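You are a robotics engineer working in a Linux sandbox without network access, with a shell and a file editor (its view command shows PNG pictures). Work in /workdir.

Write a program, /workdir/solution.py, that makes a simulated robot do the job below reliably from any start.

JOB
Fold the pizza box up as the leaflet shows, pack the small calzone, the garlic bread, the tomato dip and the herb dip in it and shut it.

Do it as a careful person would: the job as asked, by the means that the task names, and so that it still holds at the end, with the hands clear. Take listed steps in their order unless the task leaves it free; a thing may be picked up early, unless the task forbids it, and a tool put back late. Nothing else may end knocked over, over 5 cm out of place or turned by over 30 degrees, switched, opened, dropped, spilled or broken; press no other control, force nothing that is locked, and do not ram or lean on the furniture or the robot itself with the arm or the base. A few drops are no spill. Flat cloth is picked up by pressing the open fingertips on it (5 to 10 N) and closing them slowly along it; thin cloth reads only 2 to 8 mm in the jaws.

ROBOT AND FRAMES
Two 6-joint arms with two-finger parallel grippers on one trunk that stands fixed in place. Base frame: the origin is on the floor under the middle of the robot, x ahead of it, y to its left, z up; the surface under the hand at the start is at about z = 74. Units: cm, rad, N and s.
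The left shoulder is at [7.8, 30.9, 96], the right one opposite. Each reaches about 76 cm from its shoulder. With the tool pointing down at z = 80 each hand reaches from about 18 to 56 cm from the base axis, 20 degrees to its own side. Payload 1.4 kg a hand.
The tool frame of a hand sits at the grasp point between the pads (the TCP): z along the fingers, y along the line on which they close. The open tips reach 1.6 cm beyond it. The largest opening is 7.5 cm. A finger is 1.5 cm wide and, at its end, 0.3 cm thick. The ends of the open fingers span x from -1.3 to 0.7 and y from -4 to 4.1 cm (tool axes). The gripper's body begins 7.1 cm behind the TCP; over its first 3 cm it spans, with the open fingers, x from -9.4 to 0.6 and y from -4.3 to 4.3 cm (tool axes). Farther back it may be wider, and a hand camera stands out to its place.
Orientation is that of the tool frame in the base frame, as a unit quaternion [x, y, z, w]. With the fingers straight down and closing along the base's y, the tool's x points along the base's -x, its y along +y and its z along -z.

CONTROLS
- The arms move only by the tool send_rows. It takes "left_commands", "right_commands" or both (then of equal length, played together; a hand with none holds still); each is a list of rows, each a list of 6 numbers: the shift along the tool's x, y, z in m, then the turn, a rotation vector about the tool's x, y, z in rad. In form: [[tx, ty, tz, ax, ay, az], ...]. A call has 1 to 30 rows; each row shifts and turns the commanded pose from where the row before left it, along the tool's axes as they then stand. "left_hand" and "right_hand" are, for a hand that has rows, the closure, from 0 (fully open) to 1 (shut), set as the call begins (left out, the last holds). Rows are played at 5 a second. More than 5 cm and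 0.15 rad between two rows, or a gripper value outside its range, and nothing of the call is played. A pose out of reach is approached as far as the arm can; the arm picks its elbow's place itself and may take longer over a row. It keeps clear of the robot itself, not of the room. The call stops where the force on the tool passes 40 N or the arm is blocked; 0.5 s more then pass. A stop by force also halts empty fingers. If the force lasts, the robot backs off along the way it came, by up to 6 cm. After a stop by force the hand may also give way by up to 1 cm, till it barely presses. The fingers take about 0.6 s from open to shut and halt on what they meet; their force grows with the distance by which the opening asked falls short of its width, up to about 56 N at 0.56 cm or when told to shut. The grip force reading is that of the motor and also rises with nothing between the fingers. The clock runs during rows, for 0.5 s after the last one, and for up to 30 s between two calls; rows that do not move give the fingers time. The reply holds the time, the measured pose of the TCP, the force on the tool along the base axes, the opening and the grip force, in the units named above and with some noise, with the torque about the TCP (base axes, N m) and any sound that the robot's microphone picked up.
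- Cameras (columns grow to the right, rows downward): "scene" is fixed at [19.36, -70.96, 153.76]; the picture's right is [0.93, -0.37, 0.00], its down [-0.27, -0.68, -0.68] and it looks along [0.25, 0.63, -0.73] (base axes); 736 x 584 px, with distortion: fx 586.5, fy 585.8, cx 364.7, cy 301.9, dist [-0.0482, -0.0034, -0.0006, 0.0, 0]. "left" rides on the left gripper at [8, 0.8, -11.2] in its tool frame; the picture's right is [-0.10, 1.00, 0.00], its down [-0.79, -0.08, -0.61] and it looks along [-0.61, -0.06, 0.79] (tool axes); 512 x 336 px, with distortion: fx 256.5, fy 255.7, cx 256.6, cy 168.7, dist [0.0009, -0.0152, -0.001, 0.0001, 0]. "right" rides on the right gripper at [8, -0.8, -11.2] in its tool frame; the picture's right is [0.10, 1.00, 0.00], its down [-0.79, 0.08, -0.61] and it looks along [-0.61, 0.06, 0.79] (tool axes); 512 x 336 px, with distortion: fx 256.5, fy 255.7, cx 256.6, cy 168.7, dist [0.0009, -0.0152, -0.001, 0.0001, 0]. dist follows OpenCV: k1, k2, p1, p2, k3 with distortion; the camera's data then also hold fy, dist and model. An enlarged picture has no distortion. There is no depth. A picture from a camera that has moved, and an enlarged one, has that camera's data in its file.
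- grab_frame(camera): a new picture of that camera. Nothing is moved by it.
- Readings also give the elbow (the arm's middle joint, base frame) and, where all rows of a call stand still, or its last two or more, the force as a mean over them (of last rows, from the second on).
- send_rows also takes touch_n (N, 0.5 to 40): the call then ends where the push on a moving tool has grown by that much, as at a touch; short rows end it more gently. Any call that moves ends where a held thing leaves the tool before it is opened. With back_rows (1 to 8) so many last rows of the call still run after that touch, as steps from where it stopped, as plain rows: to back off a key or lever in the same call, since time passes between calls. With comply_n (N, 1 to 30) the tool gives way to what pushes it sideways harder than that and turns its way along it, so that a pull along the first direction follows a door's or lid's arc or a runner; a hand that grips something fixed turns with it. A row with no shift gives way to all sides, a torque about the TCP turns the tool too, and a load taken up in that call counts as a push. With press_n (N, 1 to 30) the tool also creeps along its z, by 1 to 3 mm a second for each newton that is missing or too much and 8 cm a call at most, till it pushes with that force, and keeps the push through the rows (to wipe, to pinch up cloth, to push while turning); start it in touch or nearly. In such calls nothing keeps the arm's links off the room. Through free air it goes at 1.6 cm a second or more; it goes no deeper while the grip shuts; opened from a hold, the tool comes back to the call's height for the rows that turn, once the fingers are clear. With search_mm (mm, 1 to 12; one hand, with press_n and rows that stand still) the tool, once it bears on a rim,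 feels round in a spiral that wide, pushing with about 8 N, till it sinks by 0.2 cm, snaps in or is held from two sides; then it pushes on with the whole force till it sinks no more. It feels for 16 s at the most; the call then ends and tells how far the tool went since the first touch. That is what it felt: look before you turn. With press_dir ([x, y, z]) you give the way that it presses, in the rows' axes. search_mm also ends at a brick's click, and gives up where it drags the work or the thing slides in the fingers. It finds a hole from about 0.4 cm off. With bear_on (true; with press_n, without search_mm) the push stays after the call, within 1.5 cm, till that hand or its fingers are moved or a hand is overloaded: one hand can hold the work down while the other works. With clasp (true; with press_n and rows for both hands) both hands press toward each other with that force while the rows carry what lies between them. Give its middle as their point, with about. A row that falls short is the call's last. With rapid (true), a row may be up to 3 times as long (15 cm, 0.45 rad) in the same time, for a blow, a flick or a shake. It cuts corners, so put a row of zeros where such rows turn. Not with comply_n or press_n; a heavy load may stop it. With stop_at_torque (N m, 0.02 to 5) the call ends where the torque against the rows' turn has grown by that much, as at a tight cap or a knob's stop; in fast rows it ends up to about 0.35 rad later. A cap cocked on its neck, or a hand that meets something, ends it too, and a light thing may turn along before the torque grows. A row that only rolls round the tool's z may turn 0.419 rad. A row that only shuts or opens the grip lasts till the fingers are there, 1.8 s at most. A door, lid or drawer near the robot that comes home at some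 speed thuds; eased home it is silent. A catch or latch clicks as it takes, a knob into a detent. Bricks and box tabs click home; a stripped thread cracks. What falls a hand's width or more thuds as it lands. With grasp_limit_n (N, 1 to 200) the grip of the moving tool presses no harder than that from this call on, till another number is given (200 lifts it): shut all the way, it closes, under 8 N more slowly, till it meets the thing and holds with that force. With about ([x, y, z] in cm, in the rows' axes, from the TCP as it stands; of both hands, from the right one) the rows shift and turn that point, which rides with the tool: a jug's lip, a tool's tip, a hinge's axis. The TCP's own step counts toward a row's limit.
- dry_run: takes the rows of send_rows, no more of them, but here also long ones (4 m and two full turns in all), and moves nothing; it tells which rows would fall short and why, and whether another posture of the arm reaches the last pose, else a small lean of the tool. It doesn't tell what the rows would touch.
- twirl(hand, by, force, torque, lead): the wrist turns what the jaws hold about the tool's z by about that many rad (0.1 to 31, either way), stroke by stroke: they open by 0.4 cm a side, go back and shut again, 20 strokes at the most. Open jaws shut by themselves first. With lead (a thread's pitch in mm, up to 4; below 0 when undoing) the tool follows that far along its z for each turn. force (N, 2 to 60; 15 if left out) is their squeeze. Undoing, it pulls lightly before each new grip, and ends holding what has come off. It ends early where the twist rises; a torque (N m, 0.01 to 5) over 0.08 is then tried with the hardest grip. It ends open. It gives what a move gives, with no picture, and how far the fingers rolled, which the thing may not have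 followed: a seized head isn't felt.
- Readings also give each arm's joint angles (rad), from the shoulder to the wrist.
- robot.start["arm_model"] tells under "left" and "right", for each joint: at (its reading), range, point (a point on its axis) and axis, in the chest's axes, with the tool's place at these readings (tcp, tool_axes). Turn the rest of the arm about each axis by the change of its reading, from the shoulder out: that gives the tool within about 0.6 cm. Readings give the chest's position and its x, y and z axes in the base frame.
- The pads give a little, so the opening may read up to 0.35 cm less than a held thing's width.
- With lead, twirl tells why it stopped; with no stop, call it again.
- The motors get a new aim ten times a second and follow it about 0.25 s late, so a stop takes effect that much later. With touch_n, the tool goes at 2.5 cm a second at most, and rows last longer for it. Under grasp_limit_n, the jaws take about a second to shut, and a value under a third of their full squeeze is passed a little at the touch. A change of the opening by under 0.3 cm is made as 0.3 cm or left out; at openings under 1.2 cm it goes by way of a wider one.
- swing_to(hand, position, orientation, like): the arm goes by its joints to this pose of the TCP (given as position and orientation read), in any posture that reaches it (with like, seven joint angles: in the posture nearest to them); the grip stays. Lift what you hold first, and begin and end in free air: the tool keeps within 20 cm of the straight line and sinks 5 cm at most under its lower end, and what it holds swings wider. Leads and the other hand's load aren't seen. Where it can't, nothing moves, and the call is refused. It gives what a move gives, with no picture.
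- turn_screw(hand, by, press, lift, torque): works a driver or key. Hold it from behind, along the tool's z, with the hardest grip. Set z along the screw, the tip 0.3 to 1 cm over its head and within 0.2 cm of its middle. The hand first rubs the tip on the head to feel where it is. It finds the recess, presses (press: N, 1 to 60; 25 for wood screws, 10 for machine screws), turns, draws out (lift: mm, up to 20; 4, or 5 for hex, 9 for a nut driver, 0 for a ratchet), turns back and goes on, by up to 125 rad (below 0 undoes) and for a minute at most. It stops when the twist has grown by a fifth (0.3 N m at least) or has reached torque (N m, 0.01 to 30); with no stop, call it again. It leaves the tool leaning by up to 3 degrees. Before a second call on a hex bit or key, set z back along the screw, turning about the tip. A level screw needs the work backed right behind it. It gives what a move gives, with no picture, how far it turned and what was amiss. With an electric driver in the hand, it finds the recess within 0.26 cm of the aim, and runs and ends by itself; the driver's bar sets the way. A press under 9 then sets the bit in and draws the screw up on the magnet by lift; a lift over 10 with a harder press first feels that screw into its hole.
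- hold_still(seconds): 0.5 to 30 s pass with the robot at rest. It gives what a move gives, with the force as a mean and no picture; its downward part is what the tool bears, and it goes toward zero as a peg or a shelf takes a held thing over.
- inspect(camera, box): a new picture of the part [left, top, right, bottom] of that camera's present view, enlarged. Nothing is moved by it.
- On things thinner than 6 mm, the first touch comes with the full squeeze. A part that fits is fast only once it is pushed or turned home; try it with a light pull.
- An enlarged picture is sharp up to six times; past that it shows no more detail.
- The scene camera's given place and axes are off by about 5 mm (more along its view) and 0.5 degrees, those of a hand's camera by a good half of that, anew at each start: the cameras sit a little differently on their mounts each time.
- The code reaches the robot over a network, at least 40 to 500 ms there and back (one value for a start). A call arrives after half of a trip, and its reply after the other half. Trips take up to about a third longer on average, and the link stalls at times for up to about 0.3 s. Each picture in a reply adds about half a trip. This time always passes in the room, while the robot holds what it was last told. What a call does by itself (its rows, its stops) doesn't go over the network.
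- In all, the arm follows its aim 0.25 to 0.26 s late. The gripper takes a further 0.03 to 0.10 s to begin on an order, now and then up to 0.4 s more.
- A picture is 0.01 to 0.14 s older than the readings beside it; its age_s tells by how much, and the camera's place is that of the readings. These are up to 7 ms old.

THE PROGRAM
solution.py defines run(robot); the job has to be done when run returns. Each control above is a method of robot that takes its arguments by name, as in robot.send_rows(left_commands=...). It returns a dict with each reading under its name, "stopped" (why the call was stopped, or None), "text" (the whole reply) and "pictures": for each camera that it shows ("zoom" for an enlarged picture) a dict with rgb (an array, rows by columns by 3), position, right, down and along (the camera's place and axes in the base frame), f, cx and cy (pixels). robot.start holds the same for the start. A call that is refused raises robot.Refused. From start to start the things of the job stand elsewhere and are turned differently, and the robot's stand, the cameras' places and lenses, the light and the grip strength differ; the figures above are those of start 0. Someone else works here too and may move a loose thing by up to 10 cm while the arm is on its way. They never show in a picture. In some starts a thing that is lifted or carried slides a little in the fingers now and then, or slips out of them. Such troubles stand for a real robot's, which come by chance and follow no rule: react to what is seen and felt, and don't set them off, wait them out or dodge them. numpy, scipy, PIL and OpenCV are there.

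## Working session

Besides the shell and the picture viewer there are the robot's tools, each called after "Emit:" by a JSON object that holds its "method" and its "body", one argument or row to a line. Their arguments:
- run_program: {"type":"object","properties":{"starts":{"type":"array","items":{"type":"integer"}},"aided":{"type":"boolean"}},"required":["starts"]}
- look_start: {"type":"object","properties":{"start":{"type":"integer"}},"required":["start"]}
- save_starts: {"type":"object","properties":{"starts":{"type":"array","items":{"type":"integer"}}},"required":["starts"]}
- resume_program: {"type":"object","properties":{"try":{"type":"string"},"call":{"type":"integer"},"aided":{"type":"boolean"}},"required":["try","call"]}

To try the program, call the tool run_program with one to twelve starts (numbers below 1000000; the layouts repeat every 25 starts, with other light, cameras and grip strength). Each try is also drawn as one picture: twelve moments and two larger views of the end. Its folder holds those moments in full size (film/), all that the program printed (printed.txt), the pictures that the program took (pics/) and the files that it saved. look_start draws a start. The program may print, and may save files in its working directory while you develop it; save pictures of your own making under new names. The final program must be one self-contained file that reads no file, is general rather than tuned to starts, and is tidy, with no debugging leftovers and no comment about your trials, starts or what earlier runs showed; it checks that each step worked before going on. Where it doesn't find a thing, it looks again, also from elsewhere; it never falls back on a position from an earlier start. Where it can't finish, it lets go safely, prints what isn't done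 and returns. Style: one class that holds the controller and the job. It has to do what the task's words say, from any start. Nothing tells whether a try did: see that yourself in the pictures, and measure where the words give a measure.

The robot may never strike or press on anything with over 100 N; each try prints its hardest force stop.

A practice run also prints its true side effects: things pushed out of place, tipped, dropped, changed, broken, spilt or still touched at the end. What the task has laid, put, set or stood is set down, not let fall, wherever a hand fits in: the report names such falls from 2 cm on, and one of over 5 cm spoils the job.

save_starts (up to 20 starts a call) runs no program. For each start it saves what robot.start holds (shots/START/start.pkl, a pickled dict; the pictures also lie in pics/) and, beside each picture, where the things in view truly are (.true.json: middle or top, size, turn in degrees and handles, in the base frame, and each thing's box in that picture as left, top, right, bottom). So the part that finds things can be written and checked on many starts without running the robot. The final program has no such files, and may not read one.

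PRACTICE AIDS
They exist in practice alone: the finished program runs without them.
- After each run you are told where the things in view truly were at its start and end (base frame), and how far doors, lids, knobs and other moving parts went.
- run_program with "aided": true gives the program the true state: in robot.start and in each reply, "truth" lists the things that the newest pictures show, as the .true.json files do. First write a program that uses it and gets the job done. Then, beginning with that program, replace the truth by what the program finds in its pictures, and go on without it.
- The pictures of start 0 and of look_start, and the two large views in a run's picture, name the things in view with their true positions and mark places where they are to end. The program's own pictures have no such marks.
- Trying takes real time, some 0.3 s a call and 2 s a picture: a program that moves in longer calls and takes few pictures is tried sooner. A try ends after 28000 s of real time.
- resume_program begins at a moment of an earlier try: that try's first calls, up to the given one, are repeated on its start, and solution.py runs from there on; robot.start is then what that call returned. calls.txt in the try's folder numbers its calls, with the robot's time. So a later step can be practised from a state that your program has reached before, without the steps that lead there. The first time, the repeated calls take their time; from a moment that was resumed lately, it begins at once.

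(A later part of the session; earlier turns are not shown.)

```bash
cd /workdir && sed -n 318,362p src/f_steps.py; cat src/e_ways.py
```

```text
    def seat_tabs(self):
        """With the rolled wall between the fingers, draws its inner side down till the tabs click."""
        hand = self.front_hand
        for _ in range(6):
            self.release(hand, 1.5)
            self.follow(hand, shift(0, 0, TABLE + 2.2 - apply(self.goal(hand), TIP * UP)[2]) @ self.goal(hand))
            self.settle(hand, .4)
            width = self.pinch(hand, 8, rows=8)
            self.note('held %.1f N' % self.reading[hand + '_finger_force'], hand, pic=True)
            if width > 1.15:
                self.pinch(hand, rows=6)
                continue
            for newtons in (12, 20, 26, 32):
                if self.clicks < 2:
                    self.push(hand, -newtons * UP)
            self.note('seat', hand, pic=True)
            if self.clicks >= 2:
                self.folds.update({name: 90 for name in (*FRONT, 'left side', 'right side')})
                return

    def roll_front(self):
        """Raises the front wall, rolls the inner wall over the ears and seats its tabs."""
        hand = self.front_hand
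        for _ in range(7):
            if self.clicks >= 2:
                return
            self.hold_down(self.raise_options(), *map(self.roll_options, (HOOK, TUCK, RETUCK)))
            rolled = self.folds['top'] + self.folds['inner']
            if rolled > 28:
                if .6 < self.stroke(TUCK if rolled < 75 else RETUCK) < 2.2:
                    self.seat_tabs()
                self.release(hand, 4)
                self.back_off(hand, 8)
                self.look(hand, *FRONT[:3] * (self.clicks < 2))
            elif self.folds['front'] > 42:
                self.stroke(HOOK)
                self.release(hand)
                self.back_off(hand, 6)
                self.folds['top'] = 42
                self.look(hand, 'front', 'top')
            else:
                self.raise_front()
                hinge = self.box @ self.hinge('front')
                self.follow(hand, turn(hinge[:3, 0], self.folds['front'] - 94, hinge[:3, 3]) @ self.held_at)

    # ------------------------------------------------------------ ways of holding and folding

    def hinge(self, name):
        """The frame of a panel's crease, in the frame of the box."""
        return panel_poses(np.eye(4), self.folds)[PANELS[name].parent] @ PANELS[name].hinge

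    def tipped(self, name, angle):
        """The move, in the frame of the box, that lifts a panel over the base's opposite edge."""
        hinge = PANELS[name].hinge
        move = turn(hinge[:3, 0], -angle, 10 * hinge[:3, 1])
        lowest = self.corners(box=move)[:, 2].min() - self.corners(box=np.eye(4))[:, 2].min()
        return shift(0, 0, max(0, -lowest)) @ move

    def best_aloft(self, name, options):
        """The rear hand's best option, where the front hand tips the box to lift a panel for it."""
        way = self.best(self.rear_hand, options, PANELS)
        tips = [self.tipped(name, angle) for angle in np.linspace(0, way.lift, 11)]
        way.moves = self.box @ tips @ np.linalg.inv(self.box)
        holding = option(way.moves[::10] @ self.goal(self.front_hand))
        way.cost += self.best(self.front_hand, [holding], PANELS, alone=True, frame=np.eye(4)).cost
        return way

    @staticmethod
    def press_options(points, height=CARD, width=OPEN, yaws=range(0, 360, 30), most=36):
        """Both fingertips set down on the card."""
        return [option([shift(x, y, height + z + .55 * abs(sin(lean))) @ turn(UP, yaw) @ finger_pose(0, lean=lean)
                        for z in (3, 0)], width, (lean / most) ** 2)
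                for (x, y), yaw, lean in itertools.product(points, yaws, np.linspace(-most, most, 7))]

    def raise_options(self):
        """One finger takes the front end of the blank up by its edge, and the hand closes on it."""
        hinge, length, gap = self.hinge('front'), 10.22, 5.0
        options = []
        for along, lean, last, roll in itertools.product((-1.5, 1.5), range(-40, 41, 10), (0, 10), (0, 180)):
            low = .55 * abs(sin(lean)) * UP
            outside = vec(along, -length - .6, 0) + low
            way = [outside + 5 * UP, outside] + [polar(along, a, length) + low for a in (0, 14, 27, 40, 62)]
            poses = [finger_pose(p, 15, lean, roll, gap) for p in way]
            poses += [finger_pose(polar(along, 75, 7), 12, lean, roll, gap),
                      finger_pose(polar(along, 90 - last, 3), last, lean, roll, gap - 2),
                      finger_pose(polar(along, 90 - last, 3), last, lean, roll)]
            options.append(option(hinge @ poses, gap, lean ** 2 / 300 + (10 - last) / 10, angle=90 - last))
        return options

    def handle_way(self, height, thickness, angle=90, outward=0):
        """The front hand takes the front wall by its faces, with the fingertips leaning outward."""
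        hinge, liked = self.hinge('front') @ shift(0, thickness / 2, 0), -outward * np.sign(self.box[0, 0])
        options = [option([hinge @ finger_pose(polar(0, angle, z), 90 - angle, lean, roll) for z in (7.5, height)],
                          3.0, (lean - liked) ** 2 / 200)
                   for lean, roll in itertools.product(range(-20, 21, 10), (0, 180))]
        return self.best(self.front_hand, options, FRONT)

    def side_way(self, name):
        """With the blank tipped, a flat side is taken by its faces and turned up."""
        hinge, length, angle = self.hinge(name), PANELS[name].length, self.folds[name]
        lift = 20 if self.near in name else 40
        edge = apply(np.linalg.inv(hinge) @ self.tipped(name, lift) @ hinge, polar(0, angle, length))
        options = []
        for along, tilt, lean, roll in itertools.product((-5, 0, 5), range(10, 41, 10), range(-45, 46, 15), (0, 180)):
            askew = 90 - tilt - angle - lift
            if -10 < askew < 49:
                around = finger_pose(edge + along * EX, tilt, lean, roll, 2.6 * sin(askew) / cos(askew))
                around = shift(0, 3 * sin(tilt), -3 * cos(tilt)) @ around
                held = finger_pose(polar(along, 90 - tilt, length - 2.6), tilt, lean, roll)
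                away = shift(0, 0, -4.5 / cos(lean))
                way = [around @ away, around, held, turn(EX, 10 - tilt) @ held, held @ away]
                options.append(option(hinge @ way, 4.0, (askew / 35) ** 2 + (lean / 40) ** 2, lift=lift))
        return self.best_aloft(name, options)

    def flatten_way(self):
        """Shut fingers lay the front down again."""
        hinge = self.hinge('front')
        way = ((80, 12), (68, 8.3), (45, 8.3), (22, 8.3), (1, 8.3))
        options = [option([hinge @ finger_pose(polar(along, a, r), tilt * (1 - a / 80), lean, roll) for a, r in way],
                          cost=(tilt ** 2 + lean ** 2) / 2000)
                   for along, tilt, lean, roll in itertools.product(
                       (-6, 0, 6), (0, 18), (-20, 0, 20), (0, 180, -30, 30, 150, 210))]
        return self.best(self.front_hand, options, FRONT[:3], alone=True)

    def overbend_way(self, name):
        """A side that stands half up is taken by its faces and turned to its crease's end."""
        hinge = self.hinge(name)
        edge = polar(0, self.folds[name], PANELS[name].length)
        options = []
        for along, lean, roll in itertools.product(vec(0, 3, 6) * hinge[1, 0], range(-40, 41, 10), (0, 180)):
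            around = finger_pose(vec(along, .7 * edge[1], 1.2), 0, lean, roll)
            held = finger_pose(vec(along, 0, 2), 0, lean, roll)
            turned = [turn(EX, 90 - a) @ held for a in (90, 118, 146, 118, 90)]
            way = [shift(0, 0, 5) @ around, around, *turned, shift(0, 0, 5) @ held]
            options.append(option(hinge @ way, 1.0, (lean / 40) ** 2 + along ** 2 / 200))
        return self.best(self.rear_hand, options, [n for n in PANELS if rides_on(n, name)], alone=True)

    def ear_way(self, name):
        """One finger keeps the front wall down, the other sweeps the ear beside it into the box."""
        x, y, _ = self.hinge(name)[:3, 3]
        frame, away = shift(x, y, 0) @ turn(UP, 90 * np.sign(x)), -np.sign(x)
        options = []
        for tilt, lean, roll in itertools.product((0, -8, -16), range(-40, 41, 10), (0, 180)):
            overhang = max(0, 47 * (away * cos(roll) < 0) - away * lean)
            if overhang < 20:
                lead, low = .55 + 4 * sin(overhang), CARD + .55 * abs(sin(lean))
                way = [((3.3, -2.3, z), OPEN) for z in (6, 0)] + [((3.3, 1.7, 0), 3.5)]
                way += [((3.3 * cos(a), 3.3 * sin(a), .8), OPEN) for a in (40, 65, 90, 115, 136, 90)]
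                way += [((1.2, 3.3, 6), OPEN)]
                poses = [finger_pose(vec(away * (x + lead), y, z + low - width * sin(tilt)), tilt, lean, roll, width)
                         for (x, y, z), width in way]
                options.append(option(frame @ poses, OPEN, (tilt ** 2 + overhang ** 2 / 2) / 200 + lean ** 2 / 2000))
        return self.best(self.front_hand, options, (name, *FRONT[:3]))

    def sweep_options(self, name, angle, heights):
        """Shut fingers lie against the outside of an ear that is folded by an angle."""
        face = self.hinge(name) @ turn(EX, -angle)
        normal, (x, z, radius) = face[:3, 2], FINGER_BALLS.T
        options = []
        for pose in UPRIGHT_FINGERS:
            middles = apply(pose, np.c_[x, .8 * radius * np.sign(pose[:3, 1] @ normal), z])
            ahead = np.where(middles[:, 2] < 5.2, middles @ normal + radius, 0)
            k = ahead.argmax()
            if ahead[k] < 1.7:
                place = apply(face, (0, -3.7, -CARD / 2)) - radius[k] * normal - middles[k]
                options.append(option([shift(*place[:2], z) @ pose for z in heights],
                                      cost=ahead[k] ** 2 / 3 + 2 + 2 * pose[2, 2]))
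        return options

    def sweep_way(self, name, end, alone=False):
        """Shut fingers sweep a back ear into the box."""
        front, stages = self.arms[self.front_hand], []
        other, solids = balls(front, front.parked if alone else front.goal, front.width), self.solids([name])
        for angle in np.linspace(self.folds[name] - 25, end, 6):
            options = self.sweep_options(name, angle, (0, 5) if len(stages) < 2 else (0,))
            stages.append(self.rate(self.rear_hand, options, solids, self.box)[:40])
            for way in stages[-1]:
                way.cost += tightness_cost(crowding(way.body, other))
        cost, poses = self.best_chain(stages)
        if cost > 9:
            raise RuntimeError('no hand can get at the ' + name)
        return option(poses, cost=cost, hand=self.rear_hand)

    def roll_options(self, table):
        """One finger rolls the inner wall over the ears while the other backs the front wall."""
        hinge = self.hinge('front')
        return [option([hinge @ finger_pose(vec(along, y, z), tilt, lean, roll, -width)
                        for y, z, tilt, width, _, _ in table], table[0][3], lean ** 2 / 300)
                for along, lean, roll in itertools.product((-1.5, 0, 1.5), range(-30, 31, 10), (0, 180))]

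    def lift_way(self):
        """With the box tipped, the flat lid is taken by its flap and raised."""
        options = []
        for lift, askew, bent in itertools.product((18, 26), (15, 30), (0, -20)):
            way = ((lift, -5, 0, askew), (0, 30, 6, 10), (0, 52, 15, bent / 2), (0, 75, 25, bent), (0, 40, 6, 0))
            frames = [self.tipped('flap', t) @ flap_crease(b, l) @ turn(EX, 90 - f) for t, b, l, f in way]
            for along, lean, roll in itertools.product((-4, 0, 4), range(-30, 31, 15), (0, 180)):
                poses = frames @ finger_pose(vec(along, 0, .8), 0, lean, roll)
                around, away = poses[0] @ shift(0, -2 * sin(askew) * cos(roll), 0), shift(0, 0, -5.5 / cos(lean))
                options.append(option([around @ away, around, *poses[1:], poses[-1] @ away], 4.0,
                                      (askew / 35) ** 2 + (lean / 40) ** 2 - bent / 100, lift=lift))
        return self.best_aloft('flap', options)

    def wing_way(self, name):
        """A wing is taken from the flap's end and twisted in by the wrist."""
        options = []
        for lift, lean in itertools.product((0, 6, 12, 18, 24), (90, 75, 60)):
            hinge = self.tipped('flap', lift) @ self.hinge(name)
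            side = np.sign(hinge[0, 3])
            held, away = finger_pose(vec(3 * side, 0, 2.3), 0, side * lean, 90 + 90 * side), shift(0, 0, -5.5)
            turned = [turn(EX, 90 - a) @ held for a in (*np.linspace(self.folds[name], 152, 4), 90)]
            options.append(option(hinge @ [turned[0] @ away, *turned, turned[-1] @ away], 1.0,
                                  abs(75 - lean) / 100 + lift / 15, lift=lift))
        return self.best_aloft('flap', options)

    def flap_way(self):
        """The flap is taken by its faces and bent in, and the lid is left standing off the table."""
        back, lid, flap = (self.folds[name] for name in LID[:3])
        options = []
        for askew, low in itertools.product((0, 20), (0, 10, 20)):
            way = ((back, lid, flap + askew), ((back + low) / 2, 0, 60), (low, 0, 112), (low + 10, 0, 65),
                   (40, 4, 60), (25, 2, 60))
            frames = [flap_crease(b, l) @ turn(EX, 90 - f) for b, l, f in way]
            for along, lean, roll in itertools.product((-3, 0, 3), range(-30, 31, 15), (0, 180)):
                poses = frames @ finger_pose(vec(along, 0, 1.7), 0, lean, roll)
                around, away = poses[0] @ shift(0, -2.5 * sin(askew) * cos(roll), 0), shift(0, 0, -4.5 / cos(lean))
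                options.append(option([around @ away, around, *poses[1:], poses[-1] @ away], 4.0,
                                      (askew / 35) ** 2 + (lean / 40) ** 2 + (20 - low) / 100))
        return self.best(self.rear_hand, options, PANELS)

    def swing_way(self):
        """Shut fingers go under the lid and swing it over; then they open astride its crease."""
        edge = self.hinge('flap')[:3, 3]
        under = max(edge[2] - 4.5, 2.5) - edge[2]
        way = [(edge + (0, y, under), 60, 0) for y in (3, -3.5)]
        way += [(apply(flap_crease(back, lid), (0, y, -.3)), tilt, width) for back, lid, y, tilt, width, _ in SWING]
        options = [option([finger_pose(p, -tilt, lean, roll, width) for p, tilt, width in way], cost=lean ** 2 / 1000)
                   for lean, roll in itertools.product(range(-30, 31, 10), (0, 180))]
        return self.best(self.rear_hand, options, LID, alone=True)

    def cradle_way(self):
        """One finger lies on the lid, the other bends the flap in, and both lead it down."""
        options, flap = [], self.folds['flap']
        for lean, roll in itertools.product(range(-20, 21, 10), (0, 180)):
            poses, widths = [], []
            for lid, bent in ((66, flap), (66, (flap + 110) / 2), (66, 112), (73, 112), (80, 112)):
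                outer, upper = apply(flap_crease(88, lid), [polar(0, bent - 3, 2.6), (0, 3.6, -CARD / 2)])
                _, y, z = upper - outer
                widths.append(np.hypot(y, z))
                poses.append(finger_pose(outer, np.degrees(np.arctan2(z, y)), lean, roll, widths[-1]))
            options.append(option([poses[0] @ shift(0, 0, -6), *poses], 5.0, lean ** 2 / 200, widths=widths))
        return self.best(self.front_hand, options, [*PANELS, *ITEMS], alone=True)

    # ------------------------------------------------------------ ways of moving the food

    @staticmethod
    def grasp_options(item):
        """The hand comes down around an item: a dip is taken by its middle, the domed food by its foot."""
        round_ = len(item.yaws) == 1
        grips = itertools.product([0], range(0, 180, 15)) if round_ else itertools.product(
            (-3, -1.5, 0, 1.5, 3), range(-20, 21, 10))
        options = []
        for (along, yaw), tilt, lean, roll in itertools.product(grips, item.tilts, range(-52, 53, 4), (0, 180)):
            pose = turn(UP, yaw) @ finger_pose(0, tilt, lean, roll)
            if round_:
                depth = np.interp(abs(lean), (40, 48), (1.3, .5))
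                pose = shift(0, 0, 2.4) @ pose @ shift(depth * .6 - .3, 0, depth)
            else:
                pose = shift(along, 0, .55 * abs(sin(lean)) + OPEN / 2 * abs(sin(tilt))) @ pose
            cost = along ** 2 / 2 + (tilt / 8) ** 2 + (lean / 25) ** 2 + (0 if round_ else yaw ** 2 / 100)
            options.append(option([shift(0, 0, 5) @ pose, pose], OPEN, cost))
        return options

    def setting_way(self, name, hand, grasp, target):
        """The hand sets an item down that it has taken at the pose grasp; it may land a little askew."""
        item, options = ITEMS[name], []
        for yaw, lean, tilt in itertools.product(
                range(0, 360, 15 if len(item.yaws) == 1 else 180), range(-24, 25, 6), (-6, 0, 6)):
            askew = spin(np.radians((tilt, lean, 0)), (-.5, 0, .3))
            pose = target @ turn(UP, yaw) @ np.linalg.inv(self.places[name]) @ grasp @ askew
            cost = (lean / 12) ** 2 + (tilt / 5) ** 2 + np.square(difference(grasp, pose)[3:]).sum() / 2
            options.append(option([shift(0, 0, 5) @ pose, pose], item.size[1] + 1.2, cost))
        return self.best(hand, options, [name], frame=np.eye(4))

    def carrying_way(self, name, hand, grasp, end):
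        """The lowest way on which the hand takes an item from the pose grasp to above the pose end."""
        arm, size, shares = self.arms[hand], ITEMS[name].size, np.linspace(0, 1, 25)
        yaw, options = yaw_of(end @ np.linalg.inv(grasp)), []
        step = difference(grasp, turn(UP, -yaw, end[:3, 3]) @ end)
        for around in (yaw, yaw - 360 * np.sign(yaw)):
            straight = [nudge(nudge(grasp, step * share), np.radians(np.r_[0, 0, 0, around * share * UP]))
                        for share in shares]
            for bow, height, rising in itertools.product(
                    range(-21, 22, 7), (2, 5, 7.5, 10, 14, 18, 22), (0, .2, .4, .6)):
                heights = np.interp(shares, (rising - .2, rising, .61, 1), (2, height, height, min(height, 7.5)))
                poses = np.array(straight)
                poses[:, :3, 3] += np.c_[bow * np.sin(np.pi * shares), heights] @ [unit(np.cross(UP, step[:3])), UP]
                options.append(option(poses, size[1], heights.mean() / 3 + abs(bow) / 20))
        a, b, _ = size / 2 - 1.5
        middles = list(itertools.product((-a, 0, a), (-b, b), [1.5]))
        arm.load = np.c_[apply(np.linalg.inv(grasp) @ self.places[name], middles), np.full(6, 1.5)]
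        try:
            return self.best(hand, options, [name], frame=np.eye(4))
        finally:
            arm.load = arm.load[:0]

    def moving_way(self, name, hand, target):
        """The best grasp of an item from which there are ways to carry it and to set it down."""
        for way in self.rate(hand, self.grasp_options(ITEMS[name]), self.solids([name]), self.places[name])[:60]:
            with contextlib.suppress(RuntimeError):
                way.setting = self.setting_way(name, hand, way.poses[1], target)
                way.carrying = self.carrying_way(name, hand, way.poses[1], way.setting.poses[1])
                self.P('carry', name, '%.1f %.1f %.1f' % (way.cost, way.setting.cost, way.carrying.cost), way.carrying.poses[::6, 2, 3] - TABLE)
                return way
        raise RuntimeError('no hand can get at the ' + name)
```

```bash
cd /workdir && cat src/c_motion.py
```

```text
# ---------------------------------------------------------------- the controller and the job

ROBOT_BODY = [block(np.eye(4), (-10, -46, 83), (18.2, 46, 89.5)),
              block(np.eye(4), (-8, -8, 0), (8, 8, 84)),
              block(np.eye(4), (-8, -4, 88), (3, 4, 160))]
TABLE_TOP = block(np.eye(4), (-200, -200, 0), (200, 200, TABLE))
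TOO_TIGHT = .75  # 0 is ample room or play, 1 is a touch or a joint at its end


def option(poses, width=0.0, cost=0.0, **notes):
    """One way for a hand to do a step."""
    return SimpleNamespace(poses=np.array(poses), width=width, cost=cost, **notes)


def tightness_cost(tightness):
    return 6 * np.maximum(tightness, 0) ** 2 + 30 * (tightness > TOO_TIGHT)


def crowding(a, b):
    """How tight it gets between two arms, over all their postures."""
    gaps = cdist(a.middle.reshape(-1, 3), b.middle.reshape(-1, 3))
    gaps = gaps.reshape(len(a.middle), -1, len(b.middle), len(b.radius)).min((0, 2))
    return 1 - (gaps - a.radius[:, None] - b.radius).min() / 4


class Job:
    def __init__(self, robot):
        self.robot = robot
        self.reading = robot.start
        self.cameras = {name: camera_of(picture) for name, picture in robot.start['pictures'].items()}
        self.arms = {}
        chest = np.array(robot.start['chest position'])
        for hand in HANDS:
            arm = self.arms[hand] = arm_from(robot.start['arm_model'][hand], chest)
            arm.goal = self.joints(hand)
            arm.command = read_pose(arm, arm.goal)[0]
            arm.parked = solve(arm, self.rest_pose(hand))[0]
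            arm.camera = np.linalg.inv(arm.command) @ self.cameras[hand].pose
            arm.lead, arm.trim, arm.force, arm.width = np.zeros(6), np.zeros(6), np.zeros(3), OPEN
        self.casts = dict.fromkeys(self.cameras, 0)
        self.scene_flaw = np.eye(4)
        self.box = None
        self.folds = dict.fromkeys(CREASES, 0.0)
        self.things, self.places = {}, {}
        self.bare_table, self.table_edge = None, None
        self.front_hand, self.rear_hand, self.near, self.far = None, None, None, None
        self.holder, self.held_at = None, None
        self.clicks = 0
        self.random = np.random.default_rng(0)

    # ------------------------------------------------------------ moving

    def joints(self, hand):
        return np.array(self.reading[hand + '_joint angles'])[JOINTS]

    def pose(self, hand):
        return true_pose(self.arms[hand], self.joints(hand))[0]

    def goal(self, hand):
        return true_pose(self.arms[hand], self.arms[hand].goal)[0]

    def call(self, control, **arguments):
        reply = getattr(self.robot, control)(**arguments)
        if 'left_position' in reply:
            self.reading = reply
        self.clicks += str(reply.get('heard')).count('click')
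        return reply

    def send(self, aims, **settings):
        """Sends the arms through these joint aims, with the fingers at their set widths."""
        count = np.arange(max(map(len, aims.values())))
        aims = {hand: rows.take(count, 0, mode='clip') for hand, rows in aims.items()}
        poses = {hand: np.concatenate([[arm.command], read_pose(
            arm, np.clip(aims[hand], arm.low + .003, arm.high - .003))])
            for hand, arm in self.arms.items() if hand in aims}
        steps = {hand: np.linalg.inv(p[:-1]) @ p[1:] for hand, p in poses.items()}
        parts = np.max([np.maximum(np.linalg.norm(s[:, :3, 3], axis=1) / 4.9,
                                   np.linalg.norm(rotvec_of(s), axis=1) / .148)
                        for s in steps.values()], 0).astype(int) + 1
        rows = {hand: [np.r_[apply(spin(-w * k / n), step[:3, 3]) / 100, w] / n
                       for step, w, n in zip(s, rotvec_of(s), parts) for k in range(n)]
                for hand, s in steps.items()}
        for first in range(0, parts.sum(), 30):
            batch = {hand + '_commands': np.array(r[first:first + 30]).tolist()
                     for hand, r in rows.items()}
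            if 'fall short' in self.call('dry_run', **batch)['text']:
                self.break_off(aims, 'a move is out of reach')
            grips = {hand + '_hand': 1 - self.arms[hand].width / OPEN for hand in aims}
            reply = self.call('send_rows', **batch, **grips, **settings)
            for hand, arm in self.arms.items():
                for row in rows.get(hand, [])[first:first + 30]:
                    arm.command = arm.command @ shift(100 * row[:3]) @ spin(row[3:])
                if reply['stopped'] or hand + ' hand out of reach' in reply['text']:
                    arm.command = read_pose(arm, self.joints(hand))[0]
            slip = re.search(r'row (\d+).*left the tool', reply['stopped'] or '')
            if slip:
                played = np.searchsorted(parts.cumsum(), first + int(slip[1]))
                return self.send({hand: aims[hand][played:] if hand in aims else self.staying(hand)
                                  for hand in HANDS}, **settings)
            if reply['stopped']:
                self.break_off(HANDS, 'a move was stopped')

    def break_off(self, hands, why):
        """After a move that was not played out, goes on from where the arms are."""
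        for hand in hands:
            arm = self.arms[hand]
            arm.goal, arm.lead, arm.force = self.joints(hand), np.zeros(6), np.zeros(3)
        raise RuntimeError(why)

    def aims(self, hand, goals, forces):
        """Joint aims that lead the goals by the joints' friction and by the force to be given."""
        arm = self.arms[hand]
        if abs(goals[-1] - arm.goal).max() > .01:
            goals, forces = [*goals, goals[-1], goals[-1]], [*forces, forces[-1], forces[-1]]
        aims = []
        for goal in goals:
            step, arm.goal = goal - arm.goal, goal
            arm.lead = np.clip(arm.lead + step * FRICTION / .002, -FRICTION, FRICTION)
            arm.trim = arm.trim * np.exp(-abs(step) / .05) * (arm.trim * arm.lead > 0)
            aims.append(goal + arm.lead + arm.trim + DRAG * step)
        arm.force = forces[-1]
        levers = jacobian(arm, goals, TIP * UP)[:, :3]
        return aims + np.einsum('nij,ni->nj', levers, forces) / STIFFNESS

    def staying(self, hand, rows=1):
        arm = self.arms[hand]
        return self.aims(hand, [arm.goal] * rows, [arm.force] * rows)

    def follow(self, hand, poses, force=None, width=None, pace=1.5, **settings):
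        """Moves on straight lines through poses, pushing with one force or with one at each."""
        arm = self.arms[hand]
        poses = np.concatenate([[self.goal(hand)], np.reshape(poses, (-1, 4, 4))])
        forces = np.tile(arm.force, (len(poses), 1))
        if force is not None:
            forces[1:] = force
        if width is not None:
            arm.width = width
        way, pushes = [], []
        for k, step in enumerate(difference(poses[:-1], poses[1:])):
            change = forces[k + 1] - forces[k]
            size = max(np.linalg.norm(step * (1, 1, 1, 14, 14, 14)) / pace, abs(change).max() / 6)
            for share in np.linspace(0, 1, int(size) + 2)[1:]:
                way.append(nudge(poses[k], step * share))
                pushes.append(forces[k] + change * share)
        self.send({hand: self.aims(hand, solve_true(arm, way), pushes)}, **settings)

    def together(self, ways):
        """Moves both hands in step, each through its own row of poses."""
        self.send({hand: self.aims(hand, solve_true(self.arms[hand], poses), np.zeros((len(poses), 3)))
                   for hand, poses in ways.items()})

    def push(self, hand, force):
        self.follow(hand, self.goal(hand), force)

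    def grip(self, hand, width, rows=2, **settings):
        """Sets the opening and returns what it comes to."""
        self.arms[hand].width = width
        self.send({hand: self.staying(hand, rows)}, **settings)
        return self.reading[hand + '_grip_width']

    def pinch(self, hand, squeeze=200, rows=3):
        """Shuts the hand with at most that force, and returns the width of what it holds."""
        return self.grip(hand, 0, rows, grasp_limit_n=squeeze)

    def release(self, hand, width=OPEN):
        """Lets the arm go slack where it is, so that it does not jump, and opens the hand."""
        arm = self.arms[hand]
        arm.goal, arm.lead, arm.force = self.joints(hand), np.zeros(6), np.zeros(3)
        self.grip(hand, arm.width, rows=1)
        self.grip(hand, width, grasp_limit_n=200)

    def back_off(self, hand, distance):
        self.follow(hand, self.goal(hand) @ shift(0, 0, -distance), 0)

    def settle(self, hand, within=.15):
        """Works the joints that friction holds off their goals closer to them."""
        arm = self.arms[hand]
        levers = jacobian(arm, arm.goal)[0, :3]
        for _ in range(4):
            miss = arm.goal - self.joints(hand)
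            if np.linalg.norm(levers @ miss) < within:
                break
            matters = abs(miss) * np.linalg.norm(levers, axis=0).clip(10) > within / 2
            led = np.sign(miss) * arm.lead > .8 * FRICTION
            arm.trim = arm.trim + matters * led * .9 * miss.clip(-.025, .025)
            arm.lead = np.where(matters & ~led, .85 * np.sign(miss) * FRICTION, arm.lead)
            self.grip(hand, arm.width, rows=1)

    # ------------------------------------------------------------ planning

    def solids(self, without=(), box=None, **folds):
        """All that the arms have to keep clear of."""
        named = dict(self.things)
        if self.box is not None:
            poses = panel_poses(self.box if box is None else box, {**self.folds, **folds})
            for name, panel in PANELS.items():
                named[name] = block(poses[name], panel.corners.min(0) - CARD / 2 * UP,
                                    panel.corners.max(0) + CARD / 2 * UP)
        return [TABLE_TOP] + [solid for name, solid in named.items() if name not in without]

    def gaps(self, hand, q, width, solids):
        """The arm's balls in some postures, their gaps to the solids, and the joints' play."""
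        arm = self.arms[hand]
        body = balls(arm, q, width)
        gap = np.min([block_distance(solid, body.middle) for solid in solids], 0)
        for solid in ROBOT_BODY:
            gap[:, 5:] = np.minimum(gap[:, 5:], block_distance(solid, body.middle[:, 5:]))
        wrist = len(arm.balls)
        to_upper_arm = np.linalg.norm(body.middle[:, wrist:, None] - body.middle[:, None, :6:2], axis=3).min(2)
        gap[:, wrist:] = np.minimum(gap[:, wrist:], to_upper_arm - 6)
        return body, gap - body.radius, np.minimum(q - arm.low, arm.high - q).min(1)

    def rate(self, hand, options, solids, frame=np.eye(4)):
        """The options, given in a frame, that the hand can carry out: the cheapest first."""
        arm = self.arms[hand]

        def reach(poses, margin):
            q, spare = solve(arm, poses)
            q, spare = q.reshape(len(poses), -1, 6), spare.reshape(len(poses), -1).min(1)
            return q, spare, (spare > 8 * margin) & ((q > arm.low + margin) & (q < arm.high - margin)).all((1, 2))

        if not options:
            return []
        poses = frame @ np.array([way.poses for way in options])
        q, _, fits = reach(poses, 0)
        if not fits.any():
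            return []
        options, poses, q = list(itertools.compress(options, fits)), poses[fits], q[fits].reshape(-1, 6)
        body, gaps, play = self.gaps(hand, q, options[0].width, solids)
        tight = np.maximum((1 - gaps / body.room)[:, ~body.at_tip].max(1), 1 - play / .4)
        q, spare, fits = reach(poses @ np.linalg.inv(true_pose(arm, q)).reshape(poses.shape) @ poses, .06)
        tight = np.maximum(tight.reshape(len(poses), -1).max(1), .8 - spare / 5)
        rated = []
        for k, middle in enumerate(np.split(body.middle, len(poses))):
            if fits[k] and tight[k] <= TOO_TIGHT:
                way = SimpleNamespace(**vars(options[k]), hand=hand, q=q[k])
                way.poses, way.cost = poses[k], way.cost + tightness_cost(tight[k])
                way.body = SimpleNamespace(middle=middle, radius=body.radius)
                rated.append(way)
        return sorted(rated, key=lambda way: way.cost)

    @staticmethod
    def best_beside(ways, body):
        """The best of the rated ways, and its cost, with the other arm where body says."""
        cost, best = np.inf, None
        for way in ways:
            if way.cost >= cost:
                break
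            total = way.cost + tightness_cost(crowding(way.body, body))
            if total < cost:
                cost, best = total, way
        return cost, best

    def best(self, hand, options, without=(), alone=False, frame=None):
        """The best of the options, given in the frame of the box, beside the other arm or alone."""
        ways = self.rate(hand, options, self.solids(without), self.box if frame is None else frame)
        other = self.arms[OTHER[hand]]
        cost, way = self.best_beside(ways, balls(other, other.parked if alone else other.goal, other.width))
        if cost > 25:
            raise RuntimeError('the %s hand cannot get at its work' % hand)
        way.cost = cost
        return way

    @staticmethod
    def best_chain(stages):
        """One rated pose from each stage, so that the joints move little: the cost and the poses."""
        if not all(stages):
            return np.inf, None
        costs, chains, last = np.zeros(1), [[]], None
        for ways in stages:
            q = np.array([way.q[0] for way in ways])
            moves = np.zeros((1, len(q))) if last is None else cdist(last, q, 'sqeuclidean')
            total = costs[:, None] + 2 * moves + 4 * moves ** 2 + [way.cost for way in ways]
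            chains = [chains[k] + [way.poses[0]] for k, way in zip(total.argmin(0), ways)]
            costs, last = total.min(0), q
        return costs.min() / len(stages), np.array(chains[costs.argmin()])

    def body(self, hand):
        arm = self.arms[hand]
        return balls(arm, solve(arm, self.pose(hand))[0], self.reading[hand + '_grip_width'])

    def travel(self, hand, pose, width=None, without=()):
        """Takes the hand to a pose on a way that keeps clear of everything."""
        arm = self.arms[hand]
        widest = max(arm.width, width or 0)
        solids, other = self.solids(without), self.body(OTHER[hand])

        def tightness(q):
            body, gaps, play = self.gaps(hand, q, widest, solids)
            apart = (cdist(body.middle.reshape(-1, 3), other.middle[0]) - other.radius).min(1)
            gaps = np.minimum(gaps, apart.reshape(gaps.shape) - body.radius)
            return 1 - np.minimum(gaps.min(1) / 4, play / .3)

        def line(a, b, step):
            return np.linspace(a, b, int(abs(b - a).max() / step) + 2)[1:]

        if arm.force.any():
            self.push(hand, 0)
        ends = np.array([self.goal(hand), pose])
        aside = vec(3, arm.point[0, 1] / 3, 1)
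        lifted = [shift(offset) @ ends for offset in (0 * UP, 4 * UP, 9 * UP, 15 * UP, aside)]
        nodes = solve(arm, np.concatenate(lifted + [[self.rest_pose(hand)]]))[0]
        nodes[2:] = nodes[2:].clip(arm.low + .25, arm.high - .25)
        at_ends = tightness(nodes[:2])
        for spread, allowed in ((.2, .3), (.35, .55), (.5, .8)):
            seeds = nodes[self.random.integers(0, 11, (2, 60))]
            share = self.random.random((60, 1))
            extra = seeds[0] * share + seeds[1] * (1 - share) + self.random.normal(0, spread, (60, 6))
            nodes = np.vstack([nodes, extra[tightness(extra) < allowed]])
            weighted = nodes * (2, 2, 1.5, 1, 1, .5)
            lengths = cdist(weighted, weighted) + .05
            for _ in range(150):
                distance, before = dijkstra(lengths, indices=1, return_predecessors=True)
                if np.isinf(distance[0]):
                    break
                k, goals = 0, []
                while k != 1:
                    q = line(nodes[k], nodes[before[k]], .015)
                    near_end = (at_ends + .05 - cdist(q, nodes[:2])).max(1)
                    if np.any(tightness(q) > np.maximum(allowed, near_end)):
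                        lengths[k, before[k]] = lengths[before[k], k] = np.inf
                        break
                    goals.extend(line(nodes[k], nodes[before[k]], .11))
                    k = before[k]
                else:
                    arm.width = arm.width if width is None else width
                    goals = solve_true(arm, read_pose(arm, goals))
                    return self.send({hand: self.aims(hand, goals, np.zeros((len(goals), 3)))})
        raise RuntimeError('the %s hand finds no way' % hand)

    def rest_pose(self, hand):
        y = self.arms[hand].point[0, 1]
        return shift(29, 1.25 * y, TABLE + 19) @ turn(UP, -35 * np.sign(y)) @ finger_pose(0, lean=-10)

    def rest(self, hand):
        if np.linalg.norm(difference(self.goal(hand), self.rest_pose(hand))) > 1:
            self.travel(hand, self.rest_pose(hand))
```

```bash
cd /workdir && cat src/a_geom.py
```

```text
"""Folds the pizza box, packs it and shuts it. Lengths in cm, angles in degrees, joints in rad."""
import contextlib
import functools
import itertools
import re
from types import SimpleNamespace

import cv2
import numpy as np
from scipy.optimize import least_squares
from scipy.sparse.csgraph import dijkstra
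from scipy.spatial.distance import cdist
from scipy.spatial.transform import Rotation

HANDS = ('left', 'right')
OTHER = {'left': 'right', 'right': 'left'}
TABLE = 74.0
EX, EY, UP = np.eye(3)


# ---------------------------------------------------------------- poses (4 x 4 matrices)

def vec(*values):
    return np.array(values, float)


def unit(v):
    return v / np.linalg.norm(v, axis=-1, keepdims=True)


def cos(degrees):
    return np.cos(np.radians(degrees))


def sin(degrees):
    return np.sin(np.radians(degrees))


def shift(*offset):
    pose = np.eye(4)
    pose[:3, 3] = np.ravel(offset)
    return pose


def spin(rotvec, about=(0, 0, 0)):
    """The turn by one or many rotation vectors (rad) about a point."""
    pose = np.tile(np.eye(4), np.shape(rotvec)[:-1] + (1, 1))
    pose[..., :3, :3] = Rotation.from_rotvec(rotvec).as_matrix()
    pose[..., :3, 3] = about - pose[..., :3, :3] @ about
    return pose


def turn(axis, degrees, about=(0, 0, 0)):
    return spin(np.radians(degrees) * axis, about)


def rotvec_of(pose):
    return Rotation.from_matrix(pose[..., :3, :3]).as_rotvec()


def apply(pose, points):
    return np.asarray(points) @ pose[:3, :3].T + pose[:3, 3]


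def on_table(x, y, yaw=0.0):
    return shift(x, y, TABLE) @ turn(UP, yaw)


def table_grid(low, high, cell):
    return np.dstack(np.meshgrid(*map(np.arange, low, high, (cell, cell)), TABLE, indexing='ij'))


def yaw_of(pose):
    return np.degrees(np.arctan2(pose[1, 0], pose[0, 0]))


def difference(a, b):
    """Shift and rotation vector, in the base axes, that lead from pose a to pose b."""
    return np.concatenate([b[..., :3, 3] - a[..., :3, 3], rotvec_of(b @ np.linalg.inv(a))], -1)


def nudge(pose, step):
    return shift(step[:3]) @ spin(step[3:], pose[:3, 3]) @ pose


# ---------------------------------------------------------------- the arms

JOINTS = [0, 1, 3, 4, 5, 6]  # the third of the seven readings is no joint
STIFFNESS = vec(80, 80, 80, 10, 10, 10) * 100  # N cm per rad
FRICTION = vec(6.5, 30, 19, 20.5, 17, 13) / 1000  # how far a moving joint trails its aim
DRAG = vec(0, 0, 0, .4, .4, .4)  # by how many rows a joint lags behind the first three
# The usual shift and tilt of each joint and of the camera's mount, and the sag of joints 2 to 5.
FLAWS = np.r_[np.repeat([.6, .008] + [.15, .006] * 5 + [.3, .006], 3), .003, .003, .015, .015]
PLAY = np.diag(np.repeat([.05, .0025], 3) ** 2)  # the variance that such flaws do not explain
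EYE = vec(8, 0, -11.2)  # a hand's camera in the tool frame
SIGHT = unit(vec(-.38, 0, .92))  # its line of sight to where the fingers are not in the way
TIP = 1.6  # the fingertips lie this far beyond the TCP
OPEN = 7.5
# The hand as balls in the tool frame: x, z, radius for a finger; x, y, z, radius for the rest.
FINGER_BALLS = vec(
    (0, 1.3, .3), (0, .5, .35), (-1.2, .5, .35), (0, -.5, .4), (-1.2, -.5, .4), (-2.4, -.5, .4),
    (-.1, -1.8, .65), (-1.8, -1.8, .65), (-3.5, -1.8, .65),
    (-.3, -3.2, .95), (-2.2, -3.2, .95), (-4, -3.2, .95), (-5.7, -3.5, .95),
    (-.5, -5, 1.4), (-2.5, -5, 1.4), (-4.5, -5, 1.4), (-6.7, -4.7, 1.4), (-8.8, -4.8, 1.4))
PALM_BALLS = vec(
    *[(x, y, -7.5, 1.7) for x in (-8, -5.6, -3.2, -.8) for y in (-3, 0, 3)],
    *[(-4.4, 0, z, 3.1) for z in (-10.5, -13.5, -16.5)], (-8.3, 0, -10.5, 2),
    (1, 0, -11.7, 1), (3.3, 0, -11.7, 1), (5.6, 0, -11.7, 1), (8.6, 0, -11.7, 2.4))


def arm_from(model, chest):
    """The geometry of an arm from its entry in arm_model."""
    arm = SimpleNamespace(at=np.array(model['at'])[JOINTS], tool=shift(model['tcp'] + chest))
    arm.low, arm.high = np.array(model['range'])[JOINTS].T
    point = arm.point = np.array(model['point'])[JOINTS] + chest
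    axis = arm.axis = unit(np.array(model['axis'])[JOINTS])
    arm.tool[:3, :3] = Rotation.from_matrix(np.transpose(model['tool_axes'])).as_matrix()
    wrist = point[4] + axis[4] * ((point[5] - point[4]) @ axis[4])
    arm.wrist = apply(np.linalg.inv(arm.tool), wrist)
    set_flaws(arm, np.zeros(len(FLAWS)))
    fore = apply(spin(axis[2] * .24), unit(point[3] - point[2]))
    out = unit(point[4] - wrist)
    rods = [(1, point[1], point[2], 4.3, 7),
            (1, point[2] - 1.5 * axis[2], point[2] + 1.5 * axis[2], 5, 2),
            (2, point[3] - 21 * fore, point[3] - 18 * fore, 5, 2),
            (2, point[3] - 15 * fore, point[3], 3.8, 6),
            (2, point[3] - 1.5 * axis[2], point[3] + 1.5 * axis[2], 3.9, 2),
            (3, wrist + 4.5 * out, wrist + 7.5 * out, 3.8, 2),
            (3, (point[3] + point[4]) / 2, point[4], 3.8, 1)]
    arm.ball_link = [link for link, _, _, _, count in rods for _ in range(count)]
    arm.balls = vec(*[(*p, r) for _, a, b, r, count in rods for p in np.linspace(a, b, count)])
    arm.load = np.zeros((0, 4))
    return arm


def set_flaws(arm, shares):
    """Sets how the real arm differs from its model, in shares of the usual flaws."""
    joints, mount, arm.sag = np.split(shares * FLAWS, (36, 42))
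    arm.mount = nudge(shift(EYE), mount) @ shift(-EYE)
    arm.flaws = [shift(offset) @ spin(tilt + 4 * axis * (axis @ tilt), point)
                 for (offset, tilt), axis, point in zip(joints.reshape(6, 2, 3), arm.axis, arm.point)]


def links(arm, q, flawed=False):
    """For each row of joint angles, how the six links have moved from the model's posture."""
    q = np.atleast_2d(q)
    pose, poses = np.eye(4), []
    for i in range(6):
        if flawed:
            pose = pose @ arm.flaws[i]
        pose = pose @ spin(np.outer(q[:, i] - arm.at[i], arm.axis[i]), arm.point[i])
        poses.append(pose)
    return np.stack(poses, 1)


def joint_lines(arm, q):
    """Points and axes of the joints, and the pose of the tool."""
    moved = links(arm, q)
    points = np.einsum('nkij,kj->nki', moved[..., :3, :3], arm.point) + moved[..., :3, 3]
    return points, np.einsum('nkij,kj->nki', moved[..., :3, :3], arm.axis), moved[:, 5] @ arm.tool


def jacobian(arm, q, at=(0, 0, 0)):
    points, axes, tool = joint_lines(arm, q)
    place = tool[:, :3, :3] @ at + tool[:, :3, 3]
    return np.concatenate([np.cross(axes, place[:, None] - points), axes], -1).swapaxes(1, 2)


def weight_torques(arm, q):
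    """The torque of the arm's own weight on joints 2 to 5 (N m)."""
    points, axes, tool = joint_lines(arm, q)
    hand = (2 * points[:, 5:] + tool[:, None, :3, 3]) / 3
    middles = np.concatenate([(points[:, 1:5] + points[:, 2:6]) / 2, hand], 1)
    masses = np.triu(np.ones((4, 5))) * vec(1.3, 1, .45, .4, .7)
    levers = masses @ middles - masses.sum(1)[:, None] * points[:, 1:5]
    return .098 * np.sum(np.cross(levers, -UP) * axes[:, 1:5], -1)


def read_pose(arm, q):
    """The tool's pose as the robot reckons it."""
    return links(arm, q)[:, 5] @ arm.tool


def true_pose(arm, q):
    """The tool's pose with the flaws that the cameras have shown."""
    q = np.array(q, ndmin=2)
    q[:, 1:5] += weight_torques(arm, q) * arm.sag
    return links(arm, q, flawed=True)[:, 5] @ arm.tool


def solve(arm, poses):
    """Joint angles of the flawless arm for tool poses, and the reach that is left over."""
    poses = np.concatenate([[arm.tool], np.reshape(poses, (-1, 4, 4))])
    x, y, z = poses[:, :3, 0], poses[:, :3, 1], poses[:, :3, 2]
    wrist = poses[:, :3, :3] @ arm.wrist + poses[:, :3, 3] - arm.point[0]
    outward = unit(wrist * (1, 1, 0))
    across = np.cross(UP, outward)
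    fifth = unit(np.cross(z, across))

    def flat(v, ahead=outward):
        return np.sum(v * ahead, -1) + 1j * v[..., 2]

    shoulder, elbow, fourth = flat(arm.point[1:4] - arm.point[0], outward[0])
    pitch = flat(fifth) / flat(fifth)[0]
    span = flat(wrist) + (fourth - flat(wrist)[0]) * pitch - shoulder
    upper, fore, length = abs(elbow - shoulder), abs(fourth - elbow), abs(span)
    rise = np.angle(span) + np.arccos(
        np.clip((upper ** 2 + length ** 2 - fore ** 2) / (2 * upper * length), -1, 1))
    slope = np.angle(span - upper * np.exp(1j * rise))
    q = np.stack([
        np.arctan2(outward[:, 1], outward[:, 0]) * arm.axis[0, 2],
        -rise, rise - slope, slope - np.angle(pitch),
        np.arcsin(np.sum(z * across, 1)) * np.sign(arm.axis[4] @ fifth[0]),
        np.arctan2(np.sum(fifth * y, 1), -np.sum(fifth * x, 1)) * np.sign(arm.axis[5] @ z[0])], 1)
    return q[1:] - q[0] + arm.at, (upper + fore - length)[1:]


def solve_true(arm, poses):
    """Joint readings at which the real arm has its tool at these poses."""
    poses = np.reshape(poses, (-1, 4, 4))
    q = solve(arm, poses)[0]
    weight = vec(1, 1, 1, 15, 15, 15)[:, None]
    for _ in range(6):
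        miss = difference(true_pose(arm, q), poses)[..., None] * weight
        slope = (jacobian(arm, q) * weight).swapaxes(1, 2)
        step = np.linalg.solve(slope @ slope.swapaxes(1, 2) + .5 * np.eye(6), slope @ miss)
        q = np.clip(q + step[..., 0].clip(-.2, .2), arm.low + .01, arm.high - .01)
    if abs(miss).max() > 1:
        raise RuntimeError('a pose is out of reach')
    return q


def balls(arm, q, width):
    """The arm as balls: their middles for each posture, their radii and the room each likes."""
    x, z, radius = FINGER_BALLS.T
    fingers = [np.c_[x, side * (width / 2 + .8 * radius), z, radius] for side in (1, -1)]
    hand = np.vstack([PALM_BALLS, *fingers, arm.load])
    middles = np.vstack([arm.balls[:, :3], apply(arm.tool, hand[:, :3])])
    moved = links(arm, q)[:, arm.ball_link + [5] * len(hand)]
    behind = np.r_[np.full(len(arm.balls), 99), TIP - hand[:, 2]]
    behind[len(behind) - len(arm.load):] = 99
    return SimpleNamespace(
        middle=np.einsum('nkij,kj->nki', moved[..., :3, :3], middles) + moved[..., :3, 3],
        radius=np.r_[arm.balls[:, 3], hand[:, 3]], room=(behind / 4).clip(.5, 3), at_tip=behind < TIP)


def block(pose, low, high):
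    """An obstacle: a cuboid between two corners, given in the frame of a pose."""
    return np.linalg.inv(pose @ shift(np.add(low, high) / 2)), np.subtract(high, low) / 2


def block_distance(solid, points):
    beyond = np.abs(apply(solid[0], points)) - solid[1]
    return np.sqrt(np.square(np.maximum(beyond, 0)).sum(-1))


def finger_pose(point, tilt=0.0, lean=0.0, roll=0.0, width=0.0):
    """A tool pointing down with the tip of its -y finger at a point, closing along y.

    tilt swings the fingertips toward +y, lean toward -x, and roll turns the hand round them.
    """
    axes = np.eye(4)
    axes[:3, :3] = Rotation.from_euler('XYZ', (tilt, lean + 180, -roll), degrees=True).as_matrix()
    return shift(point + width / 2 * vec(0, cos(tilt), sin(tilt)) - TIP * axes[:3, 2]) @ axes


UPRIGHT_FINGERS = [finger_pose(1.9 * UP, *angles) for angles in itertools.product(
    range(-30, 31, 15), range(-30, 31, 15), range(0, 360, 30))]


# ---------------------------------------------------------------- the box

CARD = .27


def box_panels():
    """The flat blank: origin in the middle of the base, y toward the lid, z up."""
    panels = {}

    def add(name, parent, pivot, outward, corners):
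        corners = np.c_[corners, np.full(len(corners), CARD / 2)]
        pivot, outward = vec(*pivot, CARD / 2), vec(*outward, 0)
        hinge = shift(pivot)
        hinge[:3, :2] = np.transpose([np.cross(UP, outward), -outward])
        panels[name] = SimpleNamespace(parent=parent, hinge=hinge, corners=corners,
                                       length=((corners - pivot) @ outward).max())

    def both(*half):
        return list(half) + [(-x, y) for x, y in reversed(half)]

    add('base', None, (0, 0), (0, -1), both((9.65, -10.18), (9.65, 10.17)))
    add('front', 'base', (0, -10.18), (0, -1), both((9.8, -15.05), (9.8, -10.18)))
    add('top', 'front', (0, -15.05), (0, -1), both((9.36, -15.75), (9.4, -15.05)))
    add('inner', 'top', (0, -15.75), (0, -1), both(
        (3.55, -20.4), (3.75, -20.7), (6.85, -20.7), (7.08, -20.4), (9.05, -20.4), (9.36, -15.75)))
    add('back', 'base', (0, 10.17), (0, 1), both((9.68, 10.17), (9.68, 15.04)))
    add('lid', 'back', (0, 15.04), (0, 1), both((9.27, 15.04), (9.27, 34.36)))
    add('flap', 'lid', (0, 34.36), (0, 1), both((8.72, 34.36), (7.55, 38.57)))
    for name, s in (('left', -1), ('right', 1)):
        side, flip = name + ' side', vec(s, 1)
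        add(side, 'base', (9.65 * s, 0), (s, 0),
            flip * [(9.65, -9.82), (14.52, -9.82), (14.52, 9.82), (9.65, 9.82)])
        add(name + ' front ear', side, (12.17 * s, -9.82), (0, -1), flip * [
            (9.98, -15.77), (13.25, -15.77), (14.35, -13.75), (14.35, -9.82), (9.98, -9.82)])
        add(name + ' back ear', side, (12.17 * s, 9.82), (0, 1), flip * [
            (9.98, 9.82), (14.35, 9.82), (14.35, 13.5), (13.28, 15.53), (9.98, 15.53)])
        add(name + ' wing', 'lid', (9.2 * s, 26.3), (s, 0), flip * [
            (9.2, 15.75), (10.1, 16.05), (10.95, 16.7), (11.7, 17.6), (12.4, 18.7), (13.3, 20.35),
            (13.3, 32.25), (9.2, 33.75)])
    return panels


PANELS = box_panels()


def panel_poses(box, folds):
    """For each panel, the pose that takes the flat blank's coordinates to where it stands."""
    poses = {None: box}
    for name, panel in PANELS.items():
        crease = turn(panel.hinge[:3, 0], -folds.get(name, 0), panel.hinge[:3, 3])
        poses[name] = poses[panel.parent] @ crease
    return poses


def polar(along, angle, radius):
    """A point of a panel folded by an angle, in the frame of its hinge (y points inward)."""
    return vec(along, -radius * cos(angle), radius * sin(angle))


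FRONT = ('front', 'top', 'inner', 'left front ear', 'right front ear')
LID = ('back', 'lid', 'flap', 'left wing', 'right wing')
# Rolling the inner wall in: y and z of the inner fingertip, tilt, opening, and force in y and z.
# HOOK creases the wall's top, TUCK takes the inner wall down, RETUCK one that has sprung open.
HOOK = ((-10, 10, 25, 5.5, 0, 0), (-9.3, 4.3, 25, 5.5, 0, 0), (-5.9, 5.7, 25, 5.5, 0, 0),
        (-3, 7.8, 22, 5.5, 1.5, .5), (0, 8.5, 20, 5.5, 2, 0), (2, 8.3, 20, 5.5, 2.5, -.5),
        (3.3, 7.1, 20, 5.5, 2, -2), (3.7, 5.2, 20, 5.5, 1.5, -3), (3.7, 4.2, 14, 4.2, 2, -3),
        (3.2, 3.1, 7, 3.4, 2, -3), (2.3, 2.2, 0, 2.4, 2, -2), (1.2, 1.8, 0, 1.3, 2, 0))
TUCK = ((-4.5, 12, 20, 5.5, 0, 0), (-4, 8.2, 20, 5.5, 0, 0), (-2.7, 8.2, 20, 5.5, 1, 0),
        (.8, 8.2, 20, 5.5, 2, -.5), (3.3, 6.8, 15, 5.5, 3, -1.5), (4, 5.1, 10, 5.5, 1.6, -4),
        (3.8, 2.9, 5, 5.5, .7, -6), (3.7, 2.4, 3, 4.2, .7, -5), (3.1, 1.6, 0, 3.3, .7, -4),
        (2.2, 1, 0, 2.3, 1, -2), (.4, 1, 0, 0, 0, 0))
RETUCK = ((-.5, 13, 38, 7, 0, 0), (-.5, 7.8, 38, 7, 0, 0), (5, 7.4, 38, 7, 3, 0),
          (4.8, 5.7, 25, 5.8, 3, -1), (4.3, 4.2, 12, 4.9, 2, -3), *TUCK[7:])
# Swinging the lid over: the angles of back wall and lid, how far from the flap's crease the
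# fingertip pushes, its tilt, the opening and the force.
SWING = ((24, 30, 4.5, 60, 0, 1), (38, 36, 9, 58, 0, 1), (52, 42, 13, 52, 0, 2),
         (72, 42, 14.5, 45, 0, 3), (86, 40, 14.5, 40, 0, 3), (88, 40, 14, 28, 0, 3),
         (90, 42, 14, 28, 6.3, 3), (90, 54, 14, 32, 6.3, 3), (90, 64, 14, 36, 6.3, 3),
         (90, 78, 14, 26, 6.3, 3))


def flap_crease(back, lid):
    return panel_poses(np.eye(4), {'back': back, 'lid': lid})['lid'] @ PANELS['flap'].hinge


# ---------------------------------------------------------------- what goes into it

def oval(length, width, start=0, end=360):
    angles = np.linspace(start, end, 25)
    return np.c_[length / 2 * cos(angles), width / 2 * sin(angles), 0 * angles]


def dip(place, likeness):
    return SimpleNamespace(
        size=vec(4.8, 4.8, 2.9), outline=np.vstack([oval(4.7, 4.7), oval(3.9, 3.9)]), seen_at=2.9,
        yaws=[0], tilts=[0], squeeze=6.5, place=place, likeness=likeness)


# An item is known by an outline, at a height, with a likeness in log(red/green) and log(green/blue).
ITEMS = {
    'calzone': SimpleNamespace(
        size=vec(10.4, 5.4, 3), outline=oval(8.8, 8.8, 0, 180) - 2.3 * EY, seen_at=2,
        yaws=range(0, 360, 4), tilts=(0, -10), squeeze=4.5, place=(-3.5, 2.8),
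        likeness=lambda red, yellow: ramp(red, .26, .36) * ramp(yellow, .2, .3)),
    'garlic bread': SimpleNamespace(
        size=vec(10.4, 4.5, 2.4), outline=oval(10.6, 4.6), seen_at=1.5,
        yaws=range(0, 180, 4), tilts=(0, -10, 10), squeeze=4.5, place=(4, 2.8),
        likeness=lambda red, yellow: ramp(yellow - red, .14, .22) * ramp(red, 0, .06)),
    'tomato dip': dip((-4.5, -5.4), lambda red, yellow: ramp(red - yellow, .1, .4)),
    'herb dip': dip((4.5, -5.4), lambda red, yellow: ramp(-red, 0, .2))}
BOARD = SimpleNamespace(
    size=vec(27, 11.5, 1), outline=vec((-1, -1, 0), (1, -1, 0), (1, 1, 0), (-1, 1, 0)) * (13.5, 5.75, 0),
    seen_at=1, yaws=range(0, 180, 3), likeness=lambda red, yellow: ramp(red + yellow, .2, .42))
```

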